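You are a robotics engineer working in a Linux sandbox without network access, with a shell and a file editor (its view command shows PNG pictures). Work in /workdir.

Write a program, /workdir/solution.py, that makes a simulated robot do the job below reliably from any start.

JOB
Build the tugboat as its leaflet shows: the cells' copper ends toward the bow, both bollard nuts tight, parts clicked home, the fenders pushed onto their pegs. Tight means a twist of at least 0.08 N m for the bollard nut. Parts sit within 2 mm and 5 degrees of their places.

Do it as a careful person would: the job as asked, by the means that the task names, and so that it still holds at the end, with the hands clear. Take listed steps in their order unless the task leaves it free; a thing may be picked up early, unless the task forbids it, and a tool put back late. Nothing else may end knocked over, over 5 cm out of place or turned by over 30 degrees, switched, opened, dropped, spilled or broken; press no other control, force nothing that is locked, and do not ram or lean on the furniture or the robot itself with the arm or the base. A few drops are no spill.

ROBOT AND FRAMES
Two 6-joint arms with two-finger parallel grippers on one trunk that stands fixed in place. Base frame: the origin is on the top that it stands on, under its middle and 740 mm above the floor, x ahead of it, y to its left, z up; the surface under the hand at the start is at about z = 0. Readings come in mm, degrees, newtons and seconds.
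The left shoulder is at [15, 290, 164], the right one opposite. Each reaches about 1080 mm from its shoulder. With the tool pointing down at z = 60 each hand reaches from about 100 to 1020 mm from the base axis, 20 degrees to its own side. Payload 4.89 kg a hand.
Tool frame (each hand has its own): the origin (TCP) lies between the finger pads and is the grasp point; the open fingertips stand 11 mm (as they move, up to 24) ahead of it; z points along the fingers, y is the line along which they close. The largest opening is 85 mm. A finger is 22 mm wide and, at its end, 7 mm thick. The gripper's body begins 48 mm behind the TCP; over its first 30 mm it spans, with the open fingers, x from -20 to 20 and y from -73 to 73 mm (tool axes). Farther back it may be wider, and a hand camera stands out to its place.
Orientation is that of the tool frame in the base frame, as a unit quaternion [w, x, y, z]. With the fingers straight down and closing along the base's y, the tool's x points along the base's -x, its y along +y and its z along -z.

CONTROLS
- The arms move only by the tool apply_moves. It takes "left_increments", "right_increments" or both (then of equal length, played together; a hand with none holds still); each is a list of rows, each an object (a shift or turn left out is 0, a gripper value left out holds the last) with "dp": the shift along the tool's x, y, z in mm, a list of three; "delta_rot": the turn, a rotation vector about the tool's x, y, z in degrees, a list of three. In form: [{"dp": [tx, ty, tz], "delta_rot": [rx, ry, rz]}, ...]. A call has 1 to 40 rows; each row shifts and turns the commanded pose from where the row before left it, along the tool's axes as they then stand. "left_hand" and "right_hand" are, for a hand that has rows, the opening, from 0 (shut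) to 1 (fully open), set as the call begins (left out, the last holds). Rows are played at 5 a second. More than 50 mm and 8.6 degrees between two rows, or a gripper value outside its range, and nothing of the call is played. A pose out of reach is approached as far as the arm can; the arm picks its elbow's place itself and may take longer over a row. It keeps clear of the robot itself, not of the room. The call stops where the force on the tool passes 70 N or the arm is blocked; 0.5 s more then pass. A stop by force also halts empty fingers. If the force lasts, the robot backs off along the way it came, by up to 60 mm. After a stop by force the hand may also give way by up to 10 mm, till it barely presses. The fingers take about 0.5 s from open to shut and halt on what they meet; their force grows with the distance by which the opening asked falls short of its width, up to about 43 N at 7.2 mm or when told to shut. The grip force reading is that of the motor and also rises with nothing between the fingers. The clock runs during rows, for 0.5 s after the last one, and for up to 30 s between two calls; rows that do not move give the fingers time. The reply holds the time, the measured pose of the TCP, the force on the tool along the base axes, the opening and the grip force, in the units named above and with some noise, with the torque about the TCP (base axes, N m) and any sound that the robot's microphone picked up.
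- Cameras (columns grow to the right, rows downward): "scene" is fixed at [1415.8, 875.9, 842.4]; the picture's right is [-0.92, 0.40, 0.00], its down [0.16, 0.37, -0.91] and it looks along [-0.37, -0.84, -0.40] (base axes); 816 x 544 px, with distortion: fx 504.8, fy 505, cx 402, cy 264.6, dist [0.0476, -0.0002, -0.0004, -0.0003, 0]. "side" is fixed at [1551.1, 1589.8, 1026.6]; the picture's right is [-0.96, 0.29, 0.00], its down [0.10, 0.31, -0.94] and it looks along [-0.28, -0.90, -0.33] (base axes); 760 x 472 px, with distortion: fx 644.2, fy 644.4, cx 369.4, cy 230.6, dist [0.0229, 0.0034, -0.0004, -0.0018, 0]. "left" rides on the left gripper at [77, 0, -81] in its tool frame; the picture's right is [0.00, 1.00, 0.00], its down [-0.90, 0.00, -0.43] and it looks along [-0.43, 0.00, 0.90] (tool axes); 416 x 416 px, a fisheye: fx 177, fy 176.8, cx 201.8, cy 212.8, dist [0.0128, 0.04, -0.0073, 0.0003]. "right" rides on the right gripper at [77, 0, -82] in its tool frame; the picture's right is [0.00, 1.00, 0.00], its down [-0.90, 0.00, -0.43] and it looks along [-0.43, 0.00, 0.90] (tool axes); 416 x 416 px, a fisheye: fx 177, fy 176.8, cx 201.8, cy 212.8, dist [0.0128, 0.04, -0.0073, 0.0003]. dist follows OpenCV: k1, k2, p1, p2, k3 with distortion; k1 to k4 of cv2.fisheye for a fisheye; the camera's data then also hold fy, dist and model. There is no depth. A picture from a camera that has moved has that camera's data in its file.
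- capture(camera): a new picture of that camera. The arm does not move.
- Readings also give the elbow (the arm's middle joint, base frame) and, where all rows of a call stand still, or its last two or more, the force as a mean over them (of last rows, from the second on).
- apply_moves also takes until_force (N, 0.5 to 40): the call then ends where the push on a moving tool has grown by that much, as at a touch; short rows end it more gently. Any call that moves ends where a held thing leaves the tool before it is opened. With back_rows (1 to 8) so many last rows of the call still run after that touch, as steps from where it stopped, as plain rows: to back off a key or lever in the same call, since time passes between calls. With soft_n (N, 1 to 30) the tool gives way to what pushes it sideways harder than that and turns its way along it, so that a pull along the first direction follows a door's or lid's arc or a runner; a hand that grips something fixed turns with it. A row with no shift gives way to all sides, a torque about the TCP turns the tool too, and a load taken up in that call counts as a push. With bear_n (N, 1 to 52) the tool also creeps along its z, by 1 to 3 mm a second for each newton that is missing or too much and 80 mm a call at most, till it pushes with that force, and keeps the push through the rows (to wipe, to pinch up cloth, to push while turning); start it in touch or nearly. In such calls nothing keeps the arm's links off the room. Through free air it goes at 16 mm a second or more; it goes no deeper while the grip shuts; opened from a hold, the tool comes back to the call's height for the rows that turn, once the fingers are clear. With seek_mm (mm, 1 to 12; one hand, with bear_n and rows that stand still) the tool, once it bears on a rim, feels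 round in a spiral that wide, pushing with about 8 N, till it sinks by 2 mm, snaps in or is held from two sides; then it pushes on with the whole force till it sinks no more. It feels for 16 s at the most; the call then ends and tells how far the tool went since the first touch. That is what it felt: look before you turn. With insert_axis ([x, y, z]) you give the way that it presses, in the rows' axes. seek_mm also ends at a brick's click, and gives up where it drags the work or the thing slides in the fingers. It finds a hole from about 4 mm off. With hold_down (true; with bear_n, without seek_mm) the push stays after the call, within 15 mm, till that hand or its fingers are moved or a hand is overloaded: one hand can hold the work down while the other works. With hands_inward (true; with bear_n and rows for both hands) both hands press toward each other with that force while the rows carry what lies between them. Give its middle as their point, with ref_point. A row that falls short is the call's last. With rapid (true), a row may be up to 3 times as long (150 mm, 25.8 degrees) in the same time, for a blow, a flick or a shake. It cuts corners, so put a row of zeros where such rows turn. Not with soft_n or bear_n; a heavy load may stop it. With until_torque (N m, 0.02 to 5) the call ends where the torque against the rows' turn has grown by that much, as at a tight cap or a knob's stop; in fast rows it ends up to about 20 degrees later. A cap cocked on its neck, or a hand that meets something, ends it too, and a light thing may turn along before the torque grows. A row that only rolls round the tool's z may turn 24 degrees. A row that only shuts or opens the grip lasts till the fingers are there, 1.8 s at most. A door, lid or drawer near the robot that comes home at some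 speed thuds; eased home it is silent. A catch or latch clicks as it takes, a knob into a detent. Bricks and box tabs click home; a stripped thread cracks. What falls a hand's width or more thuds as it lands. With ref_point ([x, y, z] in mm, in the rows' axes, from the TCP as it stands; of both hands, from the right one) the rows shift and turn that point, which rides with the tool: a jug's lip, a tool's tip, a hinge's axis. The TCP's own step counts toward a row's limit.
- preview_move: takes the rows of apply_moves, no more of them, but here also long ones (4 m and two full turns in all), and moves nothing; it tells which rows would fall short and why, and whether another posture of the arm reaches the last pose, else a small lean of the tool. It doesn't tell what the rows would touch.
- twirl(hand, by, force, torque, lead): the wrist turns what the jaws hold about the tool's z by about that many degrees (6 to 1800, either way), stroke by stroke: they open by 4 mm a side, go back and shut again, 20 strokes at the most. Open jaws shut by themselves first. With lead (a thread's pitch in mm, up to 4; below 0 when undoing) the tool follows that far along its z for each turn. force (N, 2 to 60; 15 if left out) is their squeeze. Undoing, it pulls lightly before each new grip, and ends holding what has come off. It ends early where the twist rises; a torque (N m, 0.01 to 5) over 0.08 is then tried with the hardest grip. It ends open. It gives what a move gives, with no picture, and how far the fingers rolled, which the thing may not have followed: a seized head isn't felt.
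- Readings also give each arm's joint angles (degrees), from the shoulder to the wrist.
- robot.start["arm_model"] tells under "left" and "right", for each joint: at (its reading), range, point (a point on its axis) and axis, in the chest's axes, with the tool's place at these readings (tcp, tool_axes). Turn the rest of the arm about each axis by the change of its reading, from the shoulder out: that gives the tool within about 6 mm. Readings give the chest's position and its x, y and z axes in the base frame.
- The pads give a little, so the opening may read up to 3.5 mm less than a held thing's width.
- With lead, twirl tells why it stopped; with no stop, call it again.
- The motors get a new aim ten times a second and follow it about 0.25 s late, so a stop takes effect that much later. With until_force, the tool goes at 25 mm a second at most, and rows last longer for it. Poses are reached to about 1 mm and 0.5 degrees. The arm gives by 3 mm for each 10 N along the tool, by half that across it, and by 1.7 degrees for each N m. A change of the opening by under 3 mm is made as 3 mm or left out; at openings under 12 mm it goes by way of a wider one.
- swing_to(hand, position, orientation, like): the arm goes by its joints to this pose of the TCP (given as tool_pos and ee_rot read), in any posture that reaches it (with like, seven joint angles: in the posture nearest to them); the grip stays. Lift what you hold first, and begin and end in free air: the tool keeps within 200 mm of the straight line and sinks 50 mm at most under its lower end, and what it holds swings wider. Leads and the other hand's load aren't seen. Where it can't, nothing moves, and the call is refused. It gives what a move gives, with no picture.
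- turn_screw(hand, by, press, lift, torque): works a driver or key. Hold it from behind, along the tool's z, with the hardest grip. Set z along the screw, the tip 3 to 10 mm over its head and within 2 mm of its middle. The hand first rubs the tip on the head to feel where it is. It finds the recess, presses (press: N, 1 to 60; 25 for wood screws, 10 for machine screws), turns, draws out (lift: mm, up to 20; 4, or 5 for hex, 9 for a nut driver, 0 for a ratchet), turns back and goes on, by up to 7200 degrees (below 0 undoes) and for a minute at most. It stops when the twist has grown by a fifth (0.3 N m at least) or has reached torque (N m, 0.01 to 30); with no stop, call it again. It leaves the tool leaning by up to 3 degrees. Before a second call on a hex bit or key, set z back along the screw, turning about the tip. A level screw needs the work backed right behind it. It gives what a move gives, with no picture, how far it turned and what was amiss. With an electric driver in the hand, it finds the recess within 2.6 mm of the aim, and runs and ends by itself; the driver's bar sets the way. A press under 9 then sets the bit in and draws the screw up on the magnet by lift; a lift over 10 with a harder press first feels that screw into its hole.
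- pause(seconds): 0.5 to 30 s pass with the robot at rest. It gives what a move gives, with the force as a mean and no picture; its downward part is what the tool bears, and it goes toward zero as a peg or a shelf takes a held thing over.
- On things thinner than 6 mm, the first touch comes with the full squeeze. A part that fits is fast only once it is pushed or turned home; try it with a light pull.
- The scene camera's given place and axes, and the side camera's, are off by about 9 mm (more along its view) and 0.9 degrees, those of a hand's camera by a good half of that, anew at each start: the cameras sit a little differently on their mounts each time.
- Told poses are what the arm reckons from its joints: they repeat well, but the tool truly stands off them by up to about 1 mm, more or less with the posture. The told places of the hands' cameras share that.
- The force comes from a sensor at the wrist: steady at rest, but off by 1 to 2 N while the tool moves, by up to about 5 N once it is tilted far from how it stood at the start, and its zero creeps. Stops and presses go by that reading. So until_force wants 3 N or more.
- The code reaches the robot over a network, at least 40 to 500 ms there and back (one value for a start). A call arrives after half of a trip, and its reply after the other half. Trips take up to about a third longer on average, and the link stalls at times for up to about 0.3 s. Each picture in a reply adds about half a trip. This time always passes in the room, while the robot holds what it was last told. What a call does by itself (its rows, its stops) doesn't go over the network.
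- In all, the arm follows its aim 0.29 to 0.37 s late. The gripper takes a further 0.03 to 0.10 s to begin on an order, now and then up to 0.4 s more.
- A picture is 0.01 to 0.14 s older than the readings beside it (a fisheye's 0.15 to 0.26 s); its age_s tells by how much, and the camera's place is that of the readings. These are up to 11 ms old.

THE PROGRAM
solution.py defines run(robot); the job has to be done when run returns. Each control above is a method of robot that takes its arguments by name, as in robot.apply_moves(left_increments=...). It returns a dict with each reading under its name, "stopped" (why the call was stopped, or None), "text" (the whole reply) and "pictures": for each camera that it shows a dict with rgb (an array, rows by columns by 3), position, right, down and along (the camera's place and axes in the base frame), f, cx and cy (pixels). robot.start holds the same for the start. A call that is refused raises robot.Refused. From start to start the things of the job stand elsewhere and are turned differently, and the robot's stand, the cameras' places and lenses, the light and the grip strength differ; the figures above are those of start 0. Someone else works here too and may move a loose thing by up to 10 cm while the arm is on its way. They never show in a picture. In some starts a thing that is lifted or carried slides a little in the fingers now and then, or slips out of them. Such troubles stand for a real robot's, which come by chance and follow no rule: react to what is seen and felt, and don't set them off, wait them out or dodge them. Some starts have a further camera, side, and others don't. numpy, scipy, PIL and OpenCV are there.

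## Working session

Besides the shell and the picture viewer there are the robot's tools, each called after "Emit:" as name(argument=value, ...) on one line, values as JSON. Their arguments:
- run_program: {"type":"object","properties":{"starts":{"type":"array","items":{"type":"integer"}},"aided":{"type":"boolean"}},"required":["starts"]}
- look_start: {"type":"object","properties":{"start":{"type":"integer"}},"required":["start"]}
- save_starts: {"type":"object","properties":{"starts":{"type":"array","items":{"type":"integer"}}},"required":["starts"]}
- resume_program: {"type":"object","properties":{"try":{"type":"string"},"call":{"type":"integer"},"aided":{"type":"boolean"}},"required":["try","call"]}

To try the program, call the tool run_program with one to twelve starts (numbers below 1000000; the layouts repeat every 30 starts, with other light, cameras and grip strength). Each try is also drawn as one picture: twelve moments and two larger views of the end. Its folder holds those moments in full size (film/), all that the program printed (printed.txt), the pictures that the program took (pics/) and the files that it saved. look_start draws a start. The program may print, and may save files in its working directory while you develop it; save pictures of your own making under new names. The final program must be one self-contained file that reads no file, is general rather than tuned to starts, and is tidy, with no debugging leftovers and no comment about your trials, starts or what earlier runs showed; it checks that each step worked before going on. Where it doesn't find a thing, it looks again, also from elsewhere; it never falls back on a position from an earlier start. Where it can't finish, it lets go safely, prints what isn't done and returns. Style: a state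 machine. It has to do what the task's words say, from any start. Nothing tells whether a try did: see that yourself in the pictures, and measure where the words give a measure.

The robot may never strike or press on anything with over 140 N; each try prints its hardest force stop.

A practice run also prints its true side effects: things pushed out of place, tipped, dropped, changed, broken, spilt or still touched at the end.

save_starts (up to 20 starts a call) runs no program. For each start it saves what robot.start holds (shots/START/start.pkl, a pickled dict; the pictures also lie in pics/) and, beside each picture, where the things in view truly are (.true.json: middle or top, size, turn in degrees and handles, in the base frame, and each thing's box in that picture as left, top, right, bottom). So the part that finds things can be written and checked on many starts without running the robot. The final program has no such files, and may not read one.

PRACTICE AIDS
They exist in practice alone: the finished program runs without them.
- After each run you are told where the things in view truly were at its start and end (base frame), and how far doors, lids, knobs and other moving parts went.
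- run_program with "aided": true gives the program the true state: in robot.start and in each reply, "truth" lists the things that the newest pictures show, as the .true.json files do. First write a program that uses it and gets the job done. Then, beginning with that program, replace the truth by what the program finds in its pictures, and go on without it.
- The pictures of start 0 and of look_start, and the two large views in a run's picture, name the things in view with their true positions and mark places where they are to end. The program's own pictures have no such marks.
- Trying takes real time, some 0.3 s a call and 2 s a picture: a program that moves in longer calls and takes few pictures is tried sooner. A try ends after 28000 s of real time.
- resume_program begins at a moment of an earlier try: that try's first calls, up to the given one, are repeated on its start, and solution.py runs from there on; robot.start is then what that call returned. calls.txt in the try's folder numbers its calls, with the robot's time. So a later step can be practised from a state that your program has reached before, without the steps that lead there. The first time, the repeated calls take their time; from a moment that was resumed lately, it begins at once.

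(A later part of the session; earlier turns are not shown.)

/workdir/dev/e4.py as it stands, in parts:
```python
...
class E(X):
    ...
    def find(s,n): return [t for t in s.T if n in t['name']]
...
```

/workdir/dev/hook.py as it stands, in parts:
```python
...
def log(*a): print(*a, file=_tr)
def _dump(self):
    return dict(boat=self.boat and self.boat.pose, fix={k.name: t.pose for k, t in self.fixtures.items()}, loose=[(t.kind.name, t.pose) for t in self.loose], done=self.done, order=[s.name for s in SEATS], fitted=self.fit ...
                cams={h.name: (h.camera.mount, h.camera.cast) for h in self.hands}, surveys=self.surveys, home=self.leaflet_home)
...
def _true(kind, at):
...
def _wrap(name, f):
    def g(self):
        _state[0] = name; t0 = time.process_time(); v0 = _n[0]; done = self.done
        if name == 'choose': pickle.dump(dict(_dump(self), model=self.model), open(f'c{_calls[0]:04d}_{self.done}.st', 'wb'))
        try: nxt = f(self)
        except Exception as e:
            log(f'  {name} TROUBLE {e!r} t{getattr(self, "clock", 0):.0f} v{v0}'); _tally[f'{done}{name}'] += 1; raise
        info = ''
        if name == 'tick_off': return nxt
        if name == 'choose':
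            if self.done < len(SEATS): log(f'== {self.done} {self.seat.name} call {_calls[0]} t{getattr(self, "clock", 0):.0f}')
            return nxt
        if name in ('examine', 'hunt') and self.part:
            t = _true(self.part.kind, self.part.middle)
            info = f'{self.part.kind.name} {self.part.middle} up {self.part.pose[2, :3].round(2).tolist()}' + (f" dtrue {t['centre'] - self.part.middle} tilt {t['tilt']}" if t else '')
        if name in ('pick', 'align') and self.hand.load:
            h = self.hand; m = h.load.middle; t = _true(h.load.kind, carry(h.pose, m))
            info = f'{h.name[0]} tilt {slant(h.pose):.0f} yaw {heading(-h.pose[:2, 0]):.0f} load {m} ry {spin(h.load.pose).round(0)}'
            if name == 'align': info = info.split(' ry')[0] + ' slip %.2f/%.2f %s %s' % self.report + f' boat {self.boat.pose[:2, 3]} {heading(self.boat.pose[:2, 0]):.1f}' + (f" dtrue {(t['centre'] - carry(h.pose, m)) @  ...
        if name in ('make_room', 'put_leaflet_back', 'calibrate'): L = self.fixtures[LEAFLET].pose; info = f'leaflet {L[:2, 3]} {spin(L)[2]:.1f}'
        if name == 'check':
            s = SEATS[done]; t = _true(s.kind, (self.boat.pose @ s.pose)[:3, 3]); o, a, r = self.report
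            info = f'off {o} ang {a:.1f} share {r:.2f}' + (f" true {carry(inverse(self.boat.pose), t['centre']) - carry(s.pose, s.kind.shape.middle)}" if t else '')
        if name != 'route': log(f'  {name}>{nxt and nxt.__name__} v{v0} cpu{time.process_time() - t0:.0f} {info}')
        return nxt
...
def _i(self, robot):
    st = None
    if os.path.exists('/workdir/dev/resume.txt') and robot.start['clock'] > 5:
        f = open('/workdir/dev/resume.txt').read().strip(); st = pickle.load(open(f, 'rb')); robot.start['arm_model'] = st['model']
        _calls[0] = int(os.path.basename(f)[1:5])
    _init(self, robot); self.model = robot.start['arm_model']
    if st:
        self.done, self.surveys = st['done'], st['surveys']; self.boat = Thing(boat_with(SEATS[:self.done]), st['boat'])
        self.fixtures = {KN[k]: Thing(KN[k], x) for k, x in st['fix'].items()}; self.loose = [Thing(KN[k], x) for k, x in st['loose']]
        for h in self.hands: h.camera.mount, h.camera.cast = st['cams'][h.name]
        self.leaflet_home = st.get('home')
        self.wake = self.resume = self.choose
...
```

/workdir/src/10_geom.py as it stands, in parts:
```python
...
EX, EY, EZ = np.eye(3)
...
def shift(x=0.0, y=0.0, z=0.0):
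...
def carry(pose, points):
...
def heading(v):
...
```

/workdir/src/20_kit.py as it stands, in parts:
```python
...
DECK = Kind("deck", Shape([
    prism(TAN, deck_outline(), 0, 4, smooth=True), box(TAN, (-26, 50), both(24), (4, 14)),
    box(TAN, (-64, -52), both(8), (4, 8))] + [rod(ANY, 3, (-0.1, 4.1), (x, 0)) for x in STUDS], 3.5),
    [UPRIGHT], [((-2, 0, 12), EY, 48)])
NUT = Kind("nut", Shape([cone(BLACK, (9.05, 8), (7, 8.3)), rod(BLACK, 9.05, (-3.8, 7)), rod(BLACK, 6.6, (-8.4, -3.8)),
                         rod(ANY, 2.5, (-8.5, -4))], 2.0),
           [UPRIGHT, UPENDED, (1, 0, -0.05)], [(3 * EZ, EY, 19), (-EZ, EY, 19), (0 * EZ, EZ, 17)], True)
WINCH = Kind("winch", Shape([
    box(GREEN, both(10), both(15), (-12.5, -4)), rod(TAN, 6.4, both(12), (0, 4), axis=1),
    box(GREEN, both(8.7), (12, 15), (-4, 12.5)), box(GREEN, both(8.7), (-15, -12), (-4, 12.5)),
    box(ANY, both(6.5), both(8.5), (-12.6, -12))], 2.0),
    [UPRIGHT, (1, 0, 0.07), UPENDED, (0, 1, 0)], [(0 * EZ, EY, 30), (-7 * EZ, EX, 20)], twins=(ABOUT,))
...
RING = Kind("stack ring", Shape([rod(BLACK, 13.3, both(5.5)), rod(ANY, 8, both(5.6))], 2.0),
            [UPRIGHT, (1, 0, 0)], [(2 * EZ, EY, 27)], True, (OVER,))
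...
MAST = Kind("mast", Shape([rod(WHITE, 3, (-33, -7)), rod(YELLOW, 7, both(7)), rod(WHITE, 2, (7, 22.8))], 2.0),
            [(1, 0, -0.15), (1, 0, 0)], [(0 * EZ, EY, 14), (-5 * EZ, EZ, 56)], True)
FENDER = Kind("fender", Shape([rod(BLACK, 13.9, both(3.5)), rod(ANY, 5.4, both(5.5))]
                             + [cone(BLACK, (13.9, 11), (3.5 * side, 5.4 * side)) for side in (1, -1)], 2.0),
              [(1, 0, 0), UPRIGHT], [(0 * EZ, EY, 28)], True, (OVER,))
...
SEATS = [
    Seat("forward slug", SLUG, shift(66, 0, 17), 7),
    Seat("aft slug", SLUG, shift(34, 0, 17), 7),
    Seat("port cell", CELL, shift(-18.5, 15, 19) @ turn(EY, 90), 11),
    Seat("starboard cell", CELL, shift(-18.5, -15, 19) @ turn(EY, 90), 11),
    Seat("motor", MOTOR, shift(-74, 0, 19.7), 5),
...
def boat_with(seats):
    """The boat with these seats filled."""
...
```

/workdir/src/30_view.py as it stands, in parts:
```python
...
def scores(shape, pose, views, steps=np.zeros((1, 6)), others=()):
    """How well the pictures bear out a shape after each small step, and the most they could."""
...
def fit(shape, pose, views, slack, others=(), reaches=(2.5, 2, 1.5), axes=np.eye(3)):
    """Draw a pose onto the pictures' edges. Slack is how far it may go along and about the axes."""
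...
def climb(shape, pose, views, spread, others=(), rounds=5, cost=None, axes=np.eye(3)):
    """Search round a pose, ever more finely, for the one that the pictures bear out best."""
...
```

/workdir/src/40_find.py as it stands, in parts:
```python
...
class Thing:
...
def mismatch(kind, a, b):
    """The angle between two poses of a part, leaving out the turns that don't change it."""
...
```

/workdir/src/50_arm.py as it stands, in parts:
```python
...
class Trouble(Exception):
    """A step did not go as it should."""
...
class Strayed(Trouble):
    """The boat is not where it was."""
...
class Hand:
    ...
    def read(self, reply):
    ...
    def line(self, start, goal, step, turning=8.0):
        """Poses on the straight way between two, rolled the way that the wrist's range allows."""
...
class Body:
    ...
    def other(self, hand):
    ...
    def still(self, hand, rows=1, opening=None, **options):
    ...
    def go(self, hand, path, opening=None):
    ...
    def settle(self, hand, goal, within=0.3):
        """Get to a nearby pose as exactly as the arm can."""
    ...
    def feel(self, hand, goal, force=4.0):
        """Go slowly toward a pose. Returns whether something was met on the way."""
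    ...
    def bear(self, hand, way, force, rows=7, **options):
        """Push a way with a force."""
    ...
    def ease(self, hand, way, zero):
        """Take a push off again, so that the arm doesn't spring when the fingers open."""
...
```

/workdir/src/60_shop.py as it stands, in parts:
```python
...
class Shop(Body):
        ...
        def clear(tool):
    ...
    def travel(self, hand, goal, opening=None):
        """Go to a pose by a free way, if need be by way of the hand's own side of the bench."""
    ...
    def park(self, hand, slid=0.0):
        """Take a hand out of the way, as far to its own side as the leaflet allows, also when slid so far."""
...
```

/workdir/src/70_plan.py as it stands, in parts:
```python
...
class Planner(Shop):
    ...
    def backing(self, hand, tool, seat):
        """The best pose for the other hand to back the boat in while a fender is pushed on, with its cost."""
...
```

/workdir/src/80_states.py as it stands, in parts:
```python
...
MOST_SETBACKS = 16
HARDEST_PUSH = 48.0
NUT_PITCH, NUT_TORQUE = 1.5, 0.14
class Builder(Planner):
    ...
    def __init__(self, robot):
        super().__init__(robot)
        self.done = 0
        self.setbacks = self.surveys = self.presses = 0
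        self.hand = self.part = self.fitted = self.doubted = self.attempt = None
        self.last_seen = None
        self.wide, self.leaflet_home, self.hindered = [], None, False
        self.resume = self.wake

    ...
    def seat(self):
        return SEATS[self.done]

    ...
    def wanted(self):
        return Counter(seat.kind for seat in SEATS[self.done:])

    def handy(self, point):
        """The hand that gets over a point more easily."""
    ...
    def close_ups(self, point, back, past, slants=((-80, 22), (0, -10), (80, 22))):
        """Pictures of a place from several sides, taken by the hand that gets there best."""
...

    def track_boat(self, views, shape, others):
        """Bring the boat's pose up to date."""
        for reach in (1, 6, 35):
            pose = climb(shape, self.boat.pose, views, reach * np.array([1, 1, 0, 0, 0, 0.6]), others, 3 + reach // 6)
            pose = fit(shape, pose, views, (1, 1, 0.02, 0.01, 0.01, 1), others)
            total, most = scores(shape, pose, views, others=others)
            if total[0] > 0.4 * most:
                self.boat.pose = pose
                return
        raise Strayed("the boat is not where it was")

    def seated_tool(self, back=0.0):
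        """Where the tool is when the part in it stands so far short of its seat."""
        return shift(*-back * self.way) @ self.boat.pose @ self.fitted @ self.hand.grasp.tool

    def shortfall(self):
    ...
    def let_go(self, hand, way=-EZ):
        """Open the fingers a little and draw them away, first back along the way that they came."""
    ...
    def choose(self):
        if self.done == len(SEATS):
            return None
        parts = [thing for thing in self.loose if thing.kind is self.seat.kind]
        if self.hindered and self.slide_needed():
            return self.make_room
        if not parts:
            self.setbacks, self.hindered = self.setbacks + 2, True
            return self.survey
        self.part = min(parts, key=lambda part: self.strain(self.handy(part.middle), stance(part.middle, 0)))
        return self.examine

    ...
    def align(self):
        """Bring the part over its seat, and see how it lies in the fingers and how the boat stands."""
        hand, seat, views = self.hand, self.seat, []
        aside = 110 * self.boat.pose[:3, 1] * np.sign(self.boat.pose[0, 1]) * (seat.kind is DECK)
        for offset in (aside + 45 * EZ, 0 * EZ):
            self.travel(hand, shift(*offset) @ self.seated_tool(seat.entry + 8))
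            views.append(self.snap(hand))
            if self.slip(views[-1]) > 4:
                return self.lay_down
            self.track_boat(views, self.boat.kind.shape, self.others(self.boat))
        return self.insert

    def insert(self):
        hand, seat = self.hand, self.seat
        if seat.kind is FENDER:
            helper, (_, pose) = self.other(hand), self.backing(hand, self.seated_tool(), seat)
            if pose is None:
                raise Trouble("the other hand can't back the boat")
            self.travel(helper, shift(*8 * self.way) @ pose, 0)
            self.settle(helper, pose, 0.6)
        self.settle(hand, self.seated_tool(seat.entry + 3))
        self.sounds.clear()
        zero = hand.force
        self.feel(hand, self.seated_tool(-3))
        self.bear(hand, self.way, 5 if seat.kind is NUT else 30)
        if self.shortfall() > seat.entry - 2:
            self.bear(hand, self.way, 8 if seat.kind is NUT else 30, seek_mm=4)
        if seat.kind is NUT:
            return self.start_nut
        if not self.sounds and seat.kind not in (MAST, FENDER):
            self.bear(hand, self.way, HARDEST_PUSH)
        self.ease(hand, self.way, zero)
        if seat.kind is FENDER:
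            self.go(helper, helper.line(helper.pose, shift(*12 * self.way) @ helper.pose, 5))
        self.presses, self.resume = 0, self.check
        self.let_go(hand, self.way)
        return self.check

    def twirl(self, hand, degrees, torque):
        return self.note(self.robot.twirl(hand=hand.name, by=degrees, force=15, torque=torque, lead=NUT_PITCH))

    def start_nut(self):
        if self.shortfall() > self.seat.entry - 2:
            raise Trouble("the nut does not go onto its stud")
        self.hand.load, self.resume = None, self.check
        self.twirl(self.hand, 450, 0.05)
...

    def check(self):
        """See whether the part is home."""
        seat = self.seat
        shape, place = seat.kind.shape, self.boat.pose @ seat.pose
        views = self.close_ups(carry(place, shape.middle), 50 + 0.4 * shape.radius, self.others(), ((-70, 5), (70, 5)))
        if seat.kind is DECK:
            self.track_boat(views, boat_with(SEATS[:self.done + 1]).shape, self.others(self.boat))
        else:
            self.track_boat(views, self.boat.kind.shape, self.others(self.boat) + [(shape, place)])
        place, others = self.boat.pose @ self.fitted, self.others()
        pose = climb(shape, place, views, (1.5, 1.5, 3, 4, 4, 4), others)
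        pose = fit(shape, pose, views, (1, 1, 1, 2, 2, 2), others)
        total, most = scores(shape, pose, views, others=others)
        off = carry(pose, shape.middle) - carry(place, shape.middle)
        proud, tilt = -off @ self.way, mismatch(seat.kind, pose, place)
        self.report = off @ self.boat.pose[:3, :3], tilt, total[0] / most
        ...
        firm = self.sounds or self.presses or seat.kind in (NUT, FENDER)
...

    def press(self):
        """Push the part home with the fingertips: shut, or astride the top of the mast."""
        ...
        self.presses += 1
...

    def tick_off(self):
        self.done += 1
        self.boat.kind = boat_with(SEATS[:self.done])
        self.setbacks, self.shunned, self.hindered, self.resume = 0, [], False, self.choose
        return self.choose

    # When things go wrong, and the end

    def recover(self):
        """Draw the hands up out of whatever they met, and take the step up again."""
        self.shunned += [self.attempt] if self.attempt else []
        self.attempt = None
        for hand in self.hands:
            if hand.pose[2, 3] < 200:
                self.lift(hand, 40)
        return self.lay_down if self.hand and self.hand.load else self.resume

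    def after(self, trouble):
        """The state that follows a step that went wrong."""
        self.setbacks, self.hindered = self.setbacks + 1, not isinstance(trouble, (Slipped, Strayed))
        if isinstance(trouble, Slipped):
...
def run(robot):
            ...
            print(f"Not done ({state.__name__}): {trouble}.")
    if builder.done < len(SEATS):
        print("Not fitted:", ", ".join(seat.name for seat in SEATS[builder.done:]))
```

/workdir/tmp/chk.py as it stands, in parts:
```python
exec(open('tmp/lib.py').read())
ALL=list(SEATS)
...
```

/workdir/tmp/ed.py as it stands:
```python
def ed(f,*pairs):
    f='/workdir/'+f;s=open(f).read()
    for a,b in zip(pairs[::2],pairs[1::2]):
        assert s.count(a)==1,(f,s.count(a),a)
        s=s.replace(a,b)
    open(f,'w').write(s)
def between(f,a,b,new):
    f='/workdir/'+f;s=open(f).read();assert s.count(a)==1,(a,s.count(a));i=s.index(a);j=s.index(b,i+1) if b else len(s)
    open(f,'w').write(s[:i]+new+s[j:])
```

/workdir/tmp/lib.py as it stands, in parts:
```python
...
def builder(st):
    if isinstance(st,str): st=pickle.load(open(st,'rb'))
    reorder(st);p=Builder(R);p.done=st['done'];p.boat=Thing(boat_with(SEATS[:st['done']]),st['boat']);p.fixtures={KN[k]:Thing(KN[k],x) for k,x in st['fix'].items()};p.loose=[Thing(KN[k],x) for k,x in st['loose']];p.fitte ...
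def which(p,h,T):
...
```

```bash
cd /workdir && for s in 6 0 21; do echo "#### $s"; awk '/fender|roof/{exit} {print}' runs/015_start$s/trace.txt | grep -v "feel6" | cut -c1-190; done
```

```text
#### 6
  wake>find_hull v0 cpu0 
  find_hull>calibrate v0 cpu11 
  calibrate>survey v4 cpu11 leaflet [ 334.  -100.8] 4.1
  survey>choose v18 cpu67 
== 0 motor call 79 t124
  examine>pick v36 cpu3 motor [ 694.  -281.3   11.2] up [0.34, 0.03, 0.94] dtrue [-1.  -0.7 -1.2] tilt 25
  pick TROUBLE Trouble('no way to take the motor') t163 v38
  recover>choose v38 cpu0 
== 0 motor call 84 t170
    feel4.0 r at [ 283.4 -341.4  136.1] F[ 0.6 -0.4 -2.2] w0.0  
    feel25 r at [ 275.3 -226.1  136.5] F[ 0.6 -1.9 -2.1] w0.0  
  make_room>choose v38 cpu0 leaflet [316.6  -3.9] 4.5
== 0 motor call 94 t198
  examine>pick v40 cpu4 motor [ 692.7 -281.3   10.7] up [0.43, -0.04, 0.9] dtrue [ 0.3 -0.7 -0.7] tilt 25
  pick>route v43 cpu1 r tilt 12 yaw 12 load [ 3.3  0.  25.4] ry [171.   0. -58.]
    feel3.5 r at [605.   32.1  40.2] F[0.4 2.1 1.8] w19.8 row 6 (right hand): TOUCH 
  lay_down>examine v45 cpu0 
  examine>pick v45 cpu5 motor [611.5  43.5  17. ] up [-0.0, 0.0, 1.0] dtrue [-0.5 -0.5 -0. ] tilt 0
  pick>route v48 cpu1 r tilt 0 yaw 61 load [-3.8  0.  24.2] ry [180.   0.   0.]
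  align>insert v50 cpu1 r tilt 0 yaw -90 load [-3.8  0.  24.2] slip 0.04/0.50 [ 0.3 -0.   0.7] [ 0.  -0.5  0. ] boat [ 458.6 -109.5] 90.0 dtrue [0.  0.5 0.5]
    feel4.0 r err [0.5 0.3 5.3] F[0.1 0.3 0.8] w19.8 row 3 (right hand): TOUCH 
    bear30 r err [0.4 0.2 3.9] F[-7.1 -2.5 29.5] w19.8  
    bear30seek r err [-5.6  6.1  0.8] F[ 6.6 -1.6  6.6] w19.8  {'the right tool went since the first touch': [-5.8, -6.1, -3.4]}
    bear48.0 r err [-5.1  5.7 -3. ] F[-3.5 -2.7 47.1] w19.8  {'heard': 'snap'}
  insert>check v52 cpu0 
  check>examine v52 cpu1 off [-3.6  0.5 -0.6] ang 1.5 share 0.49 true [-4.6  0.7  0.3]
  examine>pick v54 cpu5 motor [ 452.5 -188.2   30.9] up [-0.05, 0.01, 1.0] dtrue [ 0.5 -0.8 -1.9] tilt 0
  pick>route v57 cpu2 r tilt 3 yaw -95 load [-3.6  0.  24. ] ry [180.   0.   0.]
  align>insert v59 cpu1 r tilt 0 yaw -93 load [-3.6 -0.  24. ] slip 0.02/0.38 [-0.7 -0.   1.5] [-0.  -4.2  0. ] boat [ 458.7 -106.8] 87.5 dtrue [-0.6  0.5  2.4]
    feel4.0 r err [0.1 0.1 3.7] F[ 0.   0.7 -1.6] w19.8 row 3 (right hand): TOUCH 
    bear30 r err [ 0.3 -0.4  1.6] F[-5.9  0.6 26.9] w19.8  
    bear48.0 r err [ 0.4 -0.9 -2.7] F[-7.8 -2.  44.7] w19.8  
  insert>check v61 cpu0 
  check>press v61 cpu1 off [-0.3 -0.3 -0.2] ang 1.1 share 0.44 true [-0.7  0.4  0.3]
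    feel4.0 r at [ 456.8 -180.4   60.6] F[0.4 0.  1.5] w0.0 row 4 (right hand): TOUCH 
    bear48.0 r at [ 457.1 -180.4   60.4] F[-12.2  -4.1  48.4] w0.0  
  press>check v63 cpu0 
  check>tick_off v63 cpu1 off [-0.3 -0.5 -0.6] ang 0.8 share 0.48 true [-1.  -0.4  0.3]
== 1 port cell call 199 t397
  examine>pick v65 cpu3 cell [ 592.3 -438.     7.1] up [-1.0, -0.0, -0.0] dtrue [-0.3 -1.  -0.1] tilt 0
  pick>route v68 cpu4 r tilt 0 yaw -90 load [ 7.1  0.  16.8] ry [-69. -69. -69.]
    feel3.5 r at [592.7  36.9  32.8] F[0.5 0.4 0.7] w49.9 row 5 (right hand): TOUCH 
  lay_down>examine v70 cpu0 
  examine>pick v70 cpu2 cell [592.9  42.3  16.1] up [-1.0, -0.0, -0.0] dtrue [ 0.1 -1.3 -0.1] tilt 17
  pick>route v73 cpu1 r tilt 0 yaw 179 load [ 0.2  0.  20.3] ry [ 0. 90.  0.]
  align>insert v75 cpu1 r tilt 0 yaw -93 load [ 0.2 -0.  20.3] slip 0.02/0.73 [0.4 0.  0.4] [-0.   2.6 -0. ] boat [ 461.3 -106.3] 86.5 dtrue [-0.6  0.  -0.2]
    feel4.0 r err [0.3 0.2 5. ] F[ 0.2  0.  -1.4] w14.1 row 5 (right hand): TOUCH 
    bear30 r err [ 0.7  0.2 -1.1] F[-7.1 -3.1 27.1] w14.1  {'heard': 'snap'}
  insert>check v77 cpu0 
  check>tick_off v77 cpu1 off [ 0.1 -0.5 -0.1] ang 0.5 share 0.79 true [-0.3  0.3 -0.1]
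== 2 deck call 252 t500
  examine>pick v79 cpu3 deck [ 610.3 -110.6   26.5] up [0.0, 0.0, 1.0] dtrue [-0.3  0.6 -0.5] tilt 0
  pick>route v82 cpu1 r tilt 0 yaw 90 load [-0.5  0.  20. ] ry [  -0. -180.   -0.]
  align>insert v84 cpu1 r tilt 0 yaw 87 load [-0.5 -0.  20. ] slip 0.01/0.92 [-0.6  0.  -0.2] [-0.  0.  0.] boat [ 461.7 -106.4] 86.6 dtrue [-0.3 -0.   0.7]
    feel4.0 r err [ 0.8 -0.5 14.8] F[ 0.2  0.3 -0.9] w48.0 row 4 (right hand): TOUCH 
    bear30 r err [ 0.4 -0.8  8.1] F[-5.9 -1.5 30.3] w48.0  
    bear48.0 r err [ 0.8 -1.3  8. ] F[-7.3 -3.4 47.4] w48.0  
  insert>check v86 cpu0 
  check>press v86 cpu1 off [-0.2 -0.4  7.6] ang 3.8 share 0.92 true [ 1. -0.  8.]
    feel4.0 r at [ 461.4 -107.9   97.3] F[-0.2  0.2  0.9] w0.0 row 5 (right hand): TOUCH 
    bear48.0 r at [ 462.3 -107.6   96.8] F[-8.6 -5.  46.7] w0.0  
  press>check v88 cpu0 
  check>tick_off v88 cpu1 off [-0.2  0.2  0. ] ang 0.7 share 0.92 true [ 0.5 -0.2 -0. ]
== 3 winch call 292 t574
  examine>pick v90 cpu4 winch [685.4  63.6  14.1] up [-0.95, -0.31, -0.03] dtrue [-0.4  0.4 -0.1] tilt 92
  pick>route v93 cpu1 l tilt 46 yaw 66 load [-7.1  0.  21.2] ry [ 69.   0. 166.]
    feel3.5 l at [607.7  68.3  39.6] F[ 1.3 -0.3  1.7] w30.1 row 6 (left hand): TOUCH 
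  lay_down>examine v95 cpu0 
  examine>pick v95 cpu4 winch [616.7  67.9  18.7] up [-1.0, -0.0, -0.07] dtrue [-0.7  1.1  0.3] tilt 94
  pick>route v98 cpu1 l tilt 3 yaw 1 load [ 0.1  0.  19.1] ry [ 119.   -0. -135.]
    feel3.5 l at [617.4  68.4  37.9] F[-0.4  0.1  0.4] w30.1 row 6 (left hand): TOUCH 
  lay_down>examine v100 cpu0 
  examine>pick v100 cpu5 winch [618.1  67.9  18.7] up [-1.0, -0.0, -0.07] dtrue [-0.1  1.1  0.3] tilt 94
  pick>route v103 cpu1 l tilt 49 yaw -152 load [-4.2  0.  21. ] ry [  -0. -135.   -0.]
    feel3.5 l at [589.1  71.2  35.1] F[ 0.9 -1.2  1.6] w30.1  
  lay_down>examine v105 cpu0 
  examine>pick v105 cpu4 winch [605.7  62.2  21.6] up [-0.0, 0.0, 1.0] dtrue [-0.7  0.8  0.4] tilt 0
  pick>examine v108 cpu1 
  examine>hunt v109 cpu2 cell [627.7  34.   16.6] up [-0.98, 0.2, 0.01] dtrue [-181.7 -157.    11.4] tilt 11
  hunt>examine v112 cpu1 winch [638.7   0.3  21.6] up [-0.02, 0.0, 1.0] dtrue [-0.7 -0.3  0.4] tilt 0
  examine>pick v116 cpu4 winch [638.    1.   21.6] up [-0.0, -0.0, 1.0] dtrue [-0.  -1.   0.4] tilt 0
  pick>route v119 cpu1 r tilt 0 yaw 162 load [-0.2  0.  17.1] ry [180.   0.   0.]
  align>lay_down v121 cpu0 r tilt 0 yaw 87 load [-0.  -0.  14.8] slip 0.30/0.30 [-0.1  0.  -2.3] [-0.  11.1  0. ] boat [ 461.9 -105.8] 86.8 dtrue [-0.3 -0.2  2.2]
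    feel3.5 r at [574.5   4.8  40.5] F[0.9 1.2 1.2] w30.1 row 6 (right hand): TOUCH 
  lay_down>examine v122 cpu0 
  examine>pick v122 cpu4 winch [575.2  10.4  21.6] up [-0.0, -0.0, 1.0] dtrue [-0.2 -0.4  0.4] tilt 0
  pick>route v125 cpu1 r tilt 0 yaw 90 load [ 0.3  0.  17.1] ry [180.   0.  -0.]
  align>insert v127 cpu1 r tilt 0 yaw -93 load [ 0.3  0.  17.1] slip 0.21/0.16 [0.4 0.  1.4] [-0.  8.  0.] boat [ 462.3 -106. ] 86.8 dtrue [0.9 0.  0.3]
    feel4.0 r err [ 0.1 -0.6  4.6] F[ 0.3  0.2 -0.1] w30.1 row 3 (right hand): TOUCH 
    bear30 r err [ 0.1 -0.9  4.4] F[-4.2 -3.5 28.1] w30.1  
    bear30seek r err [3.4 0.7 1.6] F[-1.7  1.5  6.4] w30.1  {'the right tool went since the first touch': [-1.5, 3.5, -2.9]}
    bear48.0 r err [ 3.4 -0.  -1.2] F[-9.5 -0.1 47.6] w30.4  {'heard': 'snap'}
  insert>check v129 cpu0 
  check>tick_off v129 cpu0 off [ 0.1 -0.5  0.2] ang 3.7 share 0.41 true [-0.2  0.5  0.5]
== 4 cabin call 434 t871
  examine>pick v131 cpu6 cabin [351.2 170.4  26.8] up [0.15, -0.04, 0.99] dtrue [-1.2  0.6  0.2] tilt 9
  pick>route v134 cpu1 l tilt 2 yaw -165 load [0.4 0.  9.1] ry [180.   0. -12.]
  align>insert v136 cpu1 l tilt 8 yaw -95 load [ 0.4 -0.   9.1] slip 0.12/0.25 [-1.   0.   0.1] [-0.   0.2  0. ] boat [ 465.2 -103.2] 85.0 dtrue [-0.3  0.3  0.2]
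    feel4.0 l err [ 0.3 -0.2  9.2] F[-0.3 -0.5 -0.4] w56.0 row 4 (left hand): TOUCH 
    bear30 l err [ 0.2 -0.4 -0.3] F[-7.2  4.1 28. ] w56.0  {'heard': 'snap'}
  insert>check v138 cpu0 
  check>tick_off v138 cpu1 off [-0.3 -0.  -0.3] ang 0.9 share 0.45 true [-1.4 -0.5 -0.1]
#### 0
  wake>find_hull v0 cpu0 
  find_hull>calibrate v0 cpu11 
  calibrate>survey v4 cpu11 leaflet [310.4 -88.7] -3.2
  survey>choose v18 cpu52 
== 0 motor call 77 t128
  examine>hunt v35 cpu2 slug [440.3 157.9  48.7] up [-0.98, -0.18, -0.03] dtrue [ 178.7 -438.9  -28.7] tilt 0
  hunt>choose v37 cpu5 slug [440.3 157.9  48.7] up [-0.98, -0.18, -0.03] dtrue [ 178.7 -438.9  -28.7] tilt 0
== 0 motor call 89 t175
  survey>choose v41 cpu33 
== 0 motor call 125 t222
    feel4.0 r at [ 228.7 -322.1  136.2] F[ 1.2  0.5 -2.3] w0.0  
    feel25 r at [ 234.6 -226.1  137.1] F[ 1.  -0.5 -2. ] w0.0  
  make_room>choose v58 cpu0 leaflet [306.9 -11.5] -3.2
== 0 motor call 134 t274
  examine>pick v60 cpu5 motor [ 650.6 -426.2   17.1] up [-0.01, -0.05, 1.0] dtrue [-0.6  0.2 -0.1] tilt 0
  pick>route v63 cpu1 r tilt 3 yaw 90 load [ 4.4  0.  23.9] ry [  -0. -180.   -0.]
  align>insert v65 cpu1 r tilt 0 yaw 90 load [ 4.4 -0.  23.9] slip 0.11/0.28 [-1.  -0.   0.4] [-0.  -1.4  0. ] boat [ 458.7 -110.3] 89.8 dtrue [-1.2  0.   0.7]
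    feel4.0 r err [-0.1 -0.3  4.7] F[-0.2  0.   0.4] w20.1 row 3 (right hand): TOUCH 
    bear30 r err [-0.8 -0.2  2.1] F[-7.6 -3.4 28.1] w20.1  
    bear48.0 r err [-0.5 -0.7 -3.3] F[-8.4 -4.1 42.4] w20.1  
  insert>check v67 cpu0 
  check>press v67 cpu1 off [-0.2 -0.4  0.5] ang 0.7 share 0.49 true [0.1 0.6 1.2]
    feel4.0 r at [ 459.7 -183.7   61.4] F[-0.1 -0.1  0.3] w0.0 row 5 (right hand): TOUCH 
    bear48.0 r at [ 460.3 -184.1   59.9] F[-12.4  -4.4  46.9] w0.0  {'heard': 'snap'}
  press>check v69 cpu0 
  check>tick_off v69 cpu1 off [-0.2 -0.1 -0.3] ang 2.9 share 0.46 true [0.  0.6 0.1]
== 1 forward slug call 182 t365
  examine>pick v71 cpu2 slug [ 587.6 -413.1   20. ] up [0.0, 0.0, 1.0] dtrue [-0.6  0.1 -0. ] tilt 0
  pick>route v74 cpu1 r tilt 0 yaw 103 load [ 0.6  0.  22.8] ry [  0. 180.   0.]
  align>insert v76 cpu1 r tilt 0 yaw 73 load [ 0.6  0.  22.8] slip 0.13/0.15 [-0.2 -0.  -1.6] [-0.  -1.2  0. ] boat [ 460.  -109.6] 90.4 dtrue [-1.3  0.4 -0.4]
    feel4.0 r err [-0.1  0.2  8.1] F[-0.1  0.3 -1. ] w20.1 row 3 (right hand): TOUCH 
    bear30 r err [ 0.4  0.1 -1.2] F[-6.2 -4.3 29.3] w20.1  
    bear48.0 r err [ 0.9 -0.9 -1.6] F[-11.   -6.5  51.2] w20.1  
  insert>check v78 cpu0 
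  check>press v78 cpu1 off [ 0.2 -0.1 -1. ] ang 1.5 share 0.39 true [ 0.4  0.1 -0.2]
    feel4.0 r at [460.9 -42.5  60.7] F[-0.2  0.3  0.8] w0.0 row 5 (right hand): TOUCH 
    bear48.0 r at [462.2 -41.8  60.2] F[-11.   -6.4  46.9] w0.0  
  press>check v80 cpu0 
  check>tick_off v80 cpu1 off [-0.3  0.7 -0.6] ang 1.1 share 0.30 true [ 0.9  1.3 -0.2]
== 2 aft slug call 230 t451
  examine>pick v82 cpu2 slug [ 619.9 -281.1   20. ] up [-0.0, 0.0, 1.0] dtrue [-0.9  0.1 -0. ] tilt 0
  pick>route v85 cpu1 r tilt 1 yaw -10 load [ 0.1  0.  23.9] ry [  0. 180.   0.]
  align>lay_down v87 cpu0 r tilt 0 yaw 70 load [-0.1  0.  31.3] slip 0.55/-0.43 [-0.1  0.   7.5] [-0.   7.4  0. ] boat [ 462.3 -107.9] 90.0 dtrue [ 1.3  0.3 -2.9]
    feel3.5 r at [420.1  44.5  49.6] F[ 0.1  0.4 -0.8] w19.7  
  lay_down>examine v88 cpu0 
  examine>pick v88 cpu2 slug [420.8  48.1  20. ] up [-0.0, 0.0, 1.0] dtrue [-0.8  0.9  0. ] tilt 0
  pick>route v91 cpu1 r tilt 1 yaw -52 load [-0.4  0.  23.8] ry [  0. 180.   0.]
  align>insert v93 cpu1 r tilt 0 yaw 70 load [-0.4 -0.  23.8] slip 0.08/0.01 [-1.   0.   0.6] [-0.  -3.3  0. ] boat [ 462.2 -107.7] 90.0 dtrue [ 0.5  0.3 -0.1]
    feel4.0 r err [ 0.1 -0.1  7.1] F[ 0.2  0.5 -0.7] w20.1 row 3 (right hand): TOUCH 
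    bear30 r err [ 0.4 -0.7 -0.5] F[-6.9 -3.4 28.8] w20.1  
    bear48.0 r err [ 0.9 -1.3 -2.3] F[-9.8 -3.6 47.6] w20.1  
  insert>check v95 cpu0 
  check>press v95 cpu1 off [-0.6 -0.3 -0.7] ang 1.5 share 0.27 true [ 0.6  0.3 -0.2]
    feel4.0 r at [462.7 -73.4  60.6] F[-0.1  0.4  0.8] w0.0 row 5 (right hand): TOUCH 
    bear48.0 r at [463.4 -73.3  60.3] F[-10.9  -5.7  47.8] w0.0  
  press>check v97 cpu0 
  check>tick_off v97 cpu1 off [-0.5 -0.2 -0.7] ang 3.3 share 0.26 true [ 0.3  0.3 -0.2]
== 3 deck call 301 t582
  examine>pick v99 cpu3 deck [ 610.8 -112.    25.9] up [0.0, -0.01, 1.0] dtrue [0.2 2.  0.1] tilt 0
  pick>route v102 cpu1 r tilt 1 yaw 90 load [-0.1  0.  19.4] ry [  0. 180.   0.]
  align>insert v104 cpu1 r tilt 0 yaw 90 load [-0.1 -0.  19.4] slip 0.01/0.93 [ 0.2 -0.  -0.1] [-0.  -0.1 -0. ] boat [ 464.4 -107.1] 89.6 dtrue [-2.4 -0.3 -0.5]
    feel4.0 r err [0.6 0.  0.2] F[-0.9 -0.1  1.1] w47.9 row 6 (right hand): TOUCH 
    bear30 r err [ 0.9 -0.3 -0.4] F[-5.5 -4.8 27.3] w47.9  
    bear48.0 r err [ 1.1 -0.8 -1.1] F[-9.  -3.5 46.9] w47.9  
  insert>check v106 cpu0 
  check>press v106 cpu1 off [ 0.1  0.  -0.4] ang 0.2 share 0.95 true [ 2.6  1.  -0.1]
    feel4.0 r at [ 465.4 -108.4   88.4] F[0.  0.2 1. ] w0.0 row 7 (right hand): TOUCH 
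    bear48.0 r at [ 465.9 -108.1   88.1] F[-11.2  -4.9  47.8] w0.0  
  press>check v108 cpu0 
  check>tick_off v108 cpu1 off [-0.1 -0.  -0.3] ang 0.1 share 0.94 true [ 2.2  0.1 -0.1]
#### 21
  wake>find_hull v0 cpu0 
  find_hull>calibrate v0 cpu10 
  calibrate>survey v4 cpu12 leaflet [ 307.9 -123.1] 9.3
  survey>choose v18 cpu54 
== 0 forward slug call 79 t126
  examine>pick v36 cpu3 slug [ 623.5 -280.8   20. ] up [-0.0, 0.0, 1.0] dtrue [-0.5 -0.2  0. ] tilt 0
  pick>route v39 cpu9 r tilt 8 yaw 137 load [ 3.6  0.  25.8] ry [180.   0.  12.]
  align>insert v41 cpu1 r tilt 8 yaw -124 load [ 3.6  0.  25.8] slip 0.06/0.38 [ 0.  -0.  -0.1] [-0.   1.3  0. ] boat [ 458.9 -109.4] 90.2 dtrue [-0.6  0.4  0. ]
    feel4.0 r err [0.  0.4 6.2] F[ 0.   0.7 -0.8] w19.5 row 4 (right hand): TOUCH 
    bear30 r err [ 0.1 -0.6 -1.1] F[-6.1 -3.4 27.8] w19.5  
    bear48.0 r err [ 0.9 -1.3 -3.3] F[-7.1 -3.8 46. ] w19.5  
  insert>check v43 cpu0 
  check>press v43 cpu1 off [ 0.2  0.2 -0.8] ang 3.4 share 0.44 true [-0.2  0.1 -0.1]
    feel4.0 r at [458.6 -44.4  60.9] F[0.5 0.2 1.2] w0.0 row 5 (right hand): TOUCH 
    bear48.0 r at [459.3 -44.5  60.8] F[-10.5  -4.1  49. ] w0.0  
  press>check v45 cpu0 
  check>tick_off v45 cpu1 off [-0.2 -0.1 -0.9] ang 2.4 share 0.42 true [-0.7  0.9 -0.2]
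== 1 aft slug call 125 t254
  survey>choose v47 cpu41 
== 1 aft slug call 163 t300
    feel4.0 r at [ 279.6 -368.   135.6] F[ 2.   0.2 -1.1] w0.0  
    feel25 r at [ 253.8 -212.2  136.1] F[ 2.1 -1.2 -0.9] w0.0  
  make_room>choose v65 cpu0 leaflet [274.8  14.6] 10.9
== 1 aft slug call 173 t359
  examine>pick v67 cpu3 slug [ 562.6 -453.9   10.1] up [-1.0, 0.0, -0.0] dtrue [-0.6 -1.1 -0.1] tilt 90
  pick>examine v70 cpu0 
  examine>pick v71 cpu2 slug [ 562.6 -453.7   10.1] up [-1.0, 0.0, 0.0] dtrue [-0.6 -1.3 -0.1] tilt 90
  pick>route v74 cpu1 r tilt 45 yaw -93 load [-0.   0.  25.2] ry [166.   0. -68.]
    feel3.5 r at [ 602.7 -301.7   36.9] F[-0.9  1.2  1.7] w19.5  
  lay_down>examine v76 cpu0 
  examine>pick v76 cpu2 slug [ 618.2 -291.9   20. ] up [-0.0, 0.0, 1.0] dtrue [-0.2 -1.1 -0. ] tilt 0
  pick>route v79 cpu1 r tilt 0 yaw 5 load [ 0.5  0.  23.2] ry [  -0. -180.   -0.]
  align>insert v81 cpu1 r tilt 0 yaw -82 load [ 0.5 -0.  23.2] slip 0.12/0.08 [-0.7  0.   2.9] [-0.   7.7 -0. ] boat [ 459.3 -110.5] 89.9 dtrue [0.1 0.  0.2]
    feel4.0 r err [-0.5  0.2  7.3] F[0.2 0.2 0.6] w19.5 row 3 (right hand): TOUCH 
    bear30 r err [-0.3  0.3 -1. ] F[-5.7 -3.8 27.2] w19.5  
    bear48.0 r err [ 0.3 -0.8 -1. ] F[-10.4  -6.6  47.6] w19.5  
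  insert>check v83 cpu0 
  check>press v83 cpu1 off [-0.  -0.1 -0.3] ang 0.7 share 0.42 true [-0.4  0.3 -0.1]
    feel4.0 r at [460.6 -75.2  60.8] F[1.  0.1 1.1] w0.0 row 5 (right hand): TOUCH 
    bear48.0 r at [461.1 -75.   60.6] F[-9.5 -3.2 48. ] w0.0  
  press>check v85 cpu0 
  check>tick_off v85 cpu1 off [-0.9  0.3 -0.4] ang 4.2 share 0.38 true [-0.6  0.8 -0.1]
== 2 motor call 251 t501
  examine>pick v87 cpu4 motor [ 528.8 -287.6   17. ] up [-0.0, 0.0, 1.0] dtrue [-0.8 -0.4 -0. ] tilt 0
  pick>route v90 cpu1 r tilt 0 yaw -155 load [-4.8  0.  23.7] ry [180.   0.   0.]
  align>insert v92 cpu1 r tilt 0 yaw -90 load [-4.8  0.  23.7] slip 0.01/0.81 [-0.  -0.   0.1] [-0.   0.4  0. ] boat [ 460.6 -109.7] 89.4 dtrue [-1.2  0.   0.1]
    feel4.0 r err [-0.2 -0.4  5.1] F[0.7 1.1 2. ] w20.0 row 3 (right hand): TOUCH 
    bear30 r err [-0.1 -0.5  4.1] F[-7.6 -1.6 29.6] w20.0  
    bear30seek r err [6.  0.6 0.5] F[-6.5  1.8  9.3] w20.0  {'the right tool went since the first touch': [-0.9, 5.9, -3.5]}
    bear48.0 r err [ 5.9 -0.3 -2.2] F[-17.3  -2.3  47.8] w20.0  {'heard': 'snap'}
  insert>check v94 cpu0 
  check>tick_off v94 cpu1 off [ 1.  -0.4 -0.2] ang 2.8 share 0.56 true [0.6 0.9 0.2]
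== 3 deck call 291 t588
  examine>pick v96 cpu3 deck [ 611.  -110.6   26.5] up [0.0, -0.01, 1.0] dtrue [ 0.   0.6 -0.5] tilt 0
  pick>route v99 cpu1 r tilt 1 yaw -90 load [ 0.4  0.  19.5] ry [180.   0.  -0.]
  align>insert v101 cpu1 r tilt 0 yaw -92 load [ 0.4  0.  19.5] slip 0.01/0.84 [-0.2 -0.  -0.3] [ 0. -0. -0.] boat [ 462.9 -104.1] 88.0 dtrue [ 1.1  0.4 -0.1]
    feel4.0 r err [ 0.5 -0.1  0.6] F[-0.3  1.1  1.3] w48.1 row 6 (right hand): TOUCH 
    bear30 r err [ 0.7 -0.4  0.2] F[-7.4 -1.9 28.4] w48.1  
    bear48.0 r err [ 0.6 -0.8  0.1] F[-8.  -1.6 47.1] w48.1  
  insert>check v103 cpu0 
  check>press v103 cpu1 off [-0.1 -0.1 -0.2] ang 0.2 share 0.96 true [ 1.4  0.4 -0.1]
    feel4.0 r at [ 463.5 -105.5   88.7] F[-0.2  1.   1.8] w0.0 row 7 (right hand): TOUCH 
    bear48.0 r at [ 464.  -105.4   88.5] F[-7.4 -2.  45.4] w0.0  
  press>check v105 cpu0 
  check>tick_off v105 cpu1 off [-0.2 -0.1 -0.1] ang 0.5 share 0.96 true [ 0.5  0.4 -0.1]
== 4 cabin call 335 t662
  examine>pick v107 cpu6 cabin [389.6 178.2  28.9] up [-0.0, -0.01, 1.0] dtrue [-0.6 -0.2  0.1] tilt 0
  pick>route v110 cpu1 l tilt 0 yaw 107 load [-0.4  0.   9.4] ry [  0. 180.   0.]
  align>insert v112 cpu1 l tilt 0 yaw 87 load [-0.4 -0.   9.4] slip 0.06/0.41 [-0.9  0.  -0.1] [ 0. -0.  0.] boat [ 463.5 -104.7] 87.7 dtrue [-0.4  0.4 -0.1]
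    feel4.0 l err [0.  0.2 1.2] F[-0.2 -0.2  0.7] w55.9 row 5 (left hand): TOUCH 
    bear30 l err [-0.6 -0.5  0.6] F[-4.2  2.1 30. ] w55.9  
    bear48.0 l err [-0.4 -1.  -0.7] F[-8.   5.4 48.3] w55.9  {'heard': 'snap'}
  insert>check v114 cpu0 
  check>tick_off v114 cpu1 off [-0.3  0.  -0.7] ang 0.8 share 0.58 true [-1.1  0.3 -0.1]
== 5 wheelhouse call 373 t737
  examine>pick v116 cpu5 wheelhouse [525.2  63.8  26. ] up [-0.0, -0.0, 1.0] dtrue [-0.2 -0.8 -0. ] tilt 0
  pick>route v119 cpu1 l tilt 0 yaw -179 load [-0.1  0.1 13.8] ry [-127. -127.    0.]
  align>insert v121 cpu1 l tilt 0 yaw -2 load [-0.1  0.1 13.8] slip 0.09/0.48 [-0.9 -0.  -0.2] [-1. -0.  0.] boat [ 465.1 -104.9] 87.7 dtrue [-0.2  0.1  0.1]
    feel4.0 l err [0.1 0.4 4.5] F[-0.2  0.  -1.2] w38.0 row 3 (left hand): TOUCH 
    bear30 l err [-0.2 -0.2 -0.1] F[-6.3  5.9 30.9] w38.0  {'heard': 'snap'}
  insert>check v123 cpu0 
  check>tick_off v123 cpu1 off [-0.3 -0.5 -0.8] ang 1.3 share 0.49 true [ 0.1  1.  -0.1]
```

```bash
cd /workdir && python3 - <<'E'
exec(open('tmp/ed.py').read())
F='src/80_states.py'
ed(F,"HARDEST_PUSH = 48.0","FIRM_PUSH, HARDEST_PUSH = 30.0, 50.0",
"""        self.done = 0
""","""        self.todo = list(SEATS)
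""",
"self.hand = self.part = self.fitted = self.doubted = self.attempt = None","self.hand = self.part = self.fitted = self.pushed = self.doubted = self.attempt = None",
"self.wide, self.leaflet_home, self.hindered = [], None, False","self.wide, self.leaflet_home = [], None\n        self.hindered = self.inspected = False",
"return SEATS[self.done]","return self.todo[0]","for seat in SEATS[self.done:])\n\n    def handy","for seat in self.todo)\n\n    def boat_but(self, seats):\n        return boat_with([seat for seat in SEATS if seat not in seats])\n\n    def handy",
"""        if self.done == len(SEATS):
            return None
""","""        if not self.todo:
            return None if self.inspected else self.inspect
""",
"""    if builder.done < len(SEATS):
        print("Not fitted:", ", ".join(seat.name for seat in SEATS[builder.done:]))""","""    if builder.todo:
        print("Not fitted:", ", ".join(seat.name for seat in builder.todo))""")
between(F,"    def track_boat(","    def seated_tool(",'''    def track_boat(self, views, shape, others):
        """Bring the boat's pose up to date."""
        finds = []
        for reach in (1, 4, 10, 35):
            pose = climb(shape, self.boat.pose, views, reach * np.array([1, 1, 0, 0, 0, 0.6]), others, 3 + reach // 4)
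            pose = fit(shape, pose, views, (1, 1, 0.02, 0.01, 0.01, 1), others)
            total, most = scores(shape, pose, views, others=others)
            finds.append((total[0] * (1 - 0.001 * reach), most, pose))
            total, most, pose = max(finds, key=lambda find: find[0])
            if reach >= 10 and total > 0.4 * most:
                self.boat.pose = pose
                return
        raise Strayed("the boat is not where it was")

''')
between(F,"    def insert(self):","    def twirl(",'''    def insert(self):
        """Push the part in, harder if it doesn't click. The other hand backs the boat against a sideways push."""
        hand, seat = self.hand, self.seat
        if seat.kind is FENDER:
            helper, (_, pose) = self.other(hand), self.backing(hand, self.seated_tool(), seat)
            if pose is None:
                raise Trouble("the other hand can't back the boat")
            self.travel(helper, shift(*8 * self.way) @ pose, 0)
            self.settle(helper, pose, 0.6)
        self.settle(hand, self.seated_tool(min(seat.entry + 3, self.shortfall())))
        self.sounds.clear()
        zero, self.pushed = hand.force, (hand, hand.load)
        self.feel(hand, self.seated_tool(-3))
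        forces = {NUT: [5], FENDER: [HARDEST_PUSH if self.presses else FIRM_PUSH]}.get(seat.kind, [FIRM_PUSH, HARDEST_PUSH])
        for seek in ({}, {"seek_mm": 4}):
            if self.shortfall() > seat.entry - 2 and seek:
                self.ease(hand, self.way, zero)
                self.bear(hand, self.way, max(forces[0], 8), **seek)
            elif seek:
                break
            for force in forces:
                if not self.sounds:
                    self.bear(hand, self.way, force)
        if seat.kind is NUT:
            return self.start_nut
        self.ease(hand, self.way, zero)
        if seat.kind is FENDER:
            self.go(helper, helper.line(helper.pose, shift(*12 * self.way) @ helper.pose, 5))
        self.resume = self.check
        self.let_go(hand, self.way)
        return self.check

''')
between(F,"    def check(self):","    def press(self):",'''    def sitting(self, seat, place, views, others):
        """How far a part stands out of its place, or None if it isn't in line with it; and its pose."""
        shape, axes = seat.kind.shape, self.boat.pose[:3, :3]
        lined = climb(shape, place, views, np.r_[3 * np.abs(seat.way), 0, 0, 0], others, 3, axes=axes)
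        lined = fit(shape, lined, views, np.r_[0.3 + np.abs(seat.way), 1, 1, 1], others, axes=axes)
        free = fit(shape, climb(shape, lined, views, (1.5, 1.5, 3, 4, 4, 4), others), views, (1, 1, 1, 2, 2, 2), others)
        shares = [total[0] / (most + 10) for total, most in (scores(shape, pose, views, others=others)
                                                             for pose in (lined, free))]
        offs = [(carry(pose, shape.middle) - carry(place, shape.middle)) @ axes for pose in (lined, free)]
        askew = np.linalg.norm(np.cross(offs[1], seat.way)) > 2.5 or mismatch(seat.kind, free, place) > 12
        self.report = offs, mismatch(seat.kind, free, place), shares
        if max(shares) < 0.12 or askew and shares[1] > shares[0] + 0.1:
            return None, free
        return -offs[0] @ seat.way, lined

    def check(self):
        """See whether the part is home."""
        seat = self.seat
        shape, place = seat.kind.shape, self.boat.pose @ seat.pose
        views = self.close_ups(carry(place, shape.middle), 50 + 0.4 * shape.radius, self.others(), ((-70, 5), (70, 5)))
        self.track_boat(views, self.boat.kind.shape if seat.kind is not DECK else self.boat_but(self.todo[1:]).shape,
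                        self.others(self.boat) + [(shape, place)] * (seat.kind is not DECK))
        self.proud, pose = self.sitting(seat, self.boat.pose @ self.fitted, views, self.others())
        if self.proud is not None:
            if self.proud < 1.6 and (self.sounds or self.presses or seat.kind in (NUT, FENDER)):
                return self.tick_off
            if self.presses < 2 and seat.kind is not NUT:
                self.presses += 1
                return self.regrip if seat.kind is FENDER else self.press
        self.setbacks += 1
        self.part, self.resume = Thing(seat.kind, pose), self.choose
        self.loose.append(self.part)
        return self.examine

    def regrip(self):
        """Take hold of the part again, to push it further."""
        hand, load = self.hand, _ = self.pushed
        self.park(self.other(hand))
        self.travel(hand, self.seated_tool(self.proud + 16), hand.grasp.opening)
        self.settle(hand, self.seated_tool(self.proud))
        self.still(hand, 2, 0)
        hand.load = load
        return self.insert

''')
ed(F,"""        hand, seat = self.hand, self.seat
        self.presses += 1
        place, opening""","""        hand, seat = self.hand, self.seat
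        place, opening""",
"""            self.track_boat(views, self.boat.kind.shape, self.others(self.boat))
        return self.insert
""","""            self.track_boat(views, self.boat.kind.shape, self.others(self.boat))
        self.presses = 0
        return self.insert
""","self.setbacks = self.surveys = self.presses = 0","self.setbacks = self.surveys = self.presses = self.proud = 0")
between(F,"    def tick_off(self):","    # When things go wrong",'''    def tick_off(self):
        self.todo.pop(0)
        self.boat.kind = self.boat_but(self.todo)
        self.setbacks, self.shunned, self.hindered, self.resume = 0, [], False, self.choose
        return self.choose

    def inspect(self):
        """Look the finished boat over from all sides. An outer part that is gone has to be fitted again."""
        point = self.boat.pose[:3, 3] + 70 * EZ
        views = self.close_ups(point, 135, (), ((-90, 0), (0, 0), (90, 0), (170, 0)))
        self.track_boat(views, self.boat.kind.shape, self.others(self.boat))
        for seat in SEATS:
            if seat.kind in (NUT, WINCH, RING, MAST, FENDER):
                others = self.others(self.boat) + [(self.boat_but([seat]).shape, self.boat.pose)]
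                total, most = scores(seat.kind.shape, self.boat.pose @ seat.pose, views, others=others)
                self.todo += [seat] * bool(total[0] < -0.1 * most - 5)
        self.boat.kind, self.inspected = self.boat_but(self.todo), True
        return self.choose

''')
ed('dev/hook.py',"def _dump(self):","Builder.done = property(lambda self: SEATS.index(self.todo[0]) if self.todo else len(SEATS))\ndef _dump(self):",
"self.done, self.surveys = st['done'], st['surveys'];","self.todo, self.surveys = SEATS[st['done']:], st['surveys'];",
"""            s = SEATS[done]; t = _true(s.kind, (self.boat.pose @ s.pose)[:3, 3]); o, a, r = self.report
            info = f'off {o} ang {a:.1f} share {r:.2f}'""","""            s = SEATS[done]; t = _true(s.kind, (self.boat.pose @ s.pose)[:3, 3]); o, a, r = self.report
            info = f'off {o[0]} {r[0]:.2f} free {o[1]} ang {a:.0f} {r[1]:.2f} boat {self.boat.pose[:2, 3]} {heading(self.boat.pose[:2, 0]):.1f}'""")
ed('tmp/lib.py',"p.done=st['done'];","p.todo=SEATS[st['done']:];")
E
sed -n '/def insert/,/def twirl/p' src/80_states.py
```

```text
    def insert(self):
        """Push the part in, harder if it doesn't click. The other hand backs the boat against a sideways push."""
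        hand, seat = self.hand, self.seat
        if seat.kind is FENDER:
            helper, (_, pose) = self.other(hand), self.backing(hand, self.seated_tool(), seat)
            if pose is None:
                raise Trouble("the other hand can't back the boat")
            self.travel(helper, shift(*8 * self.way) @ pose, 0)
            self.settle(helper, pose, 0.6)
        self.settle(hand, self.seated_tool(min(seat.entry + 3, self.shortfall())))
        self.sounds.clear()
        zero, self.pushed = hand.force, (hand, hand.load)
        self.feel(hand, self.seated_tool(-3))
        forces = {NUT: [5], FENDER: [HARDEST_PUSH if self.presses else FIRM_PUSH]}.get(seat.kind, [FIRM_PUSH, HARDEST_PUSH])
        for seek in ({}, {"seek_mm": 4}):
            if self.shortfall() > seat.entry - 2 and seek:
                self.ease(hand, self.way, zero)
                self.bear(hand, self.way, max(forces[0], 8), **seek)
            elif seek:
                break
            for force in forces:
                if not self.sounds:
                    self.bear(hand, self.way, force)
        if seat.kind is NUT:
            return self.start_nut
        self.ease(hand, self.way, zero)
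        if seat.kind is FENDER:
            self.go(helper, helper.line(helper.pose, shift(*12 * self.way) @ helper.pose, 5))
        self.resume = self.check
        self.let_go(hand, self.way)
        return self.check

    def twirl(self, hand, degrees, torque):
```

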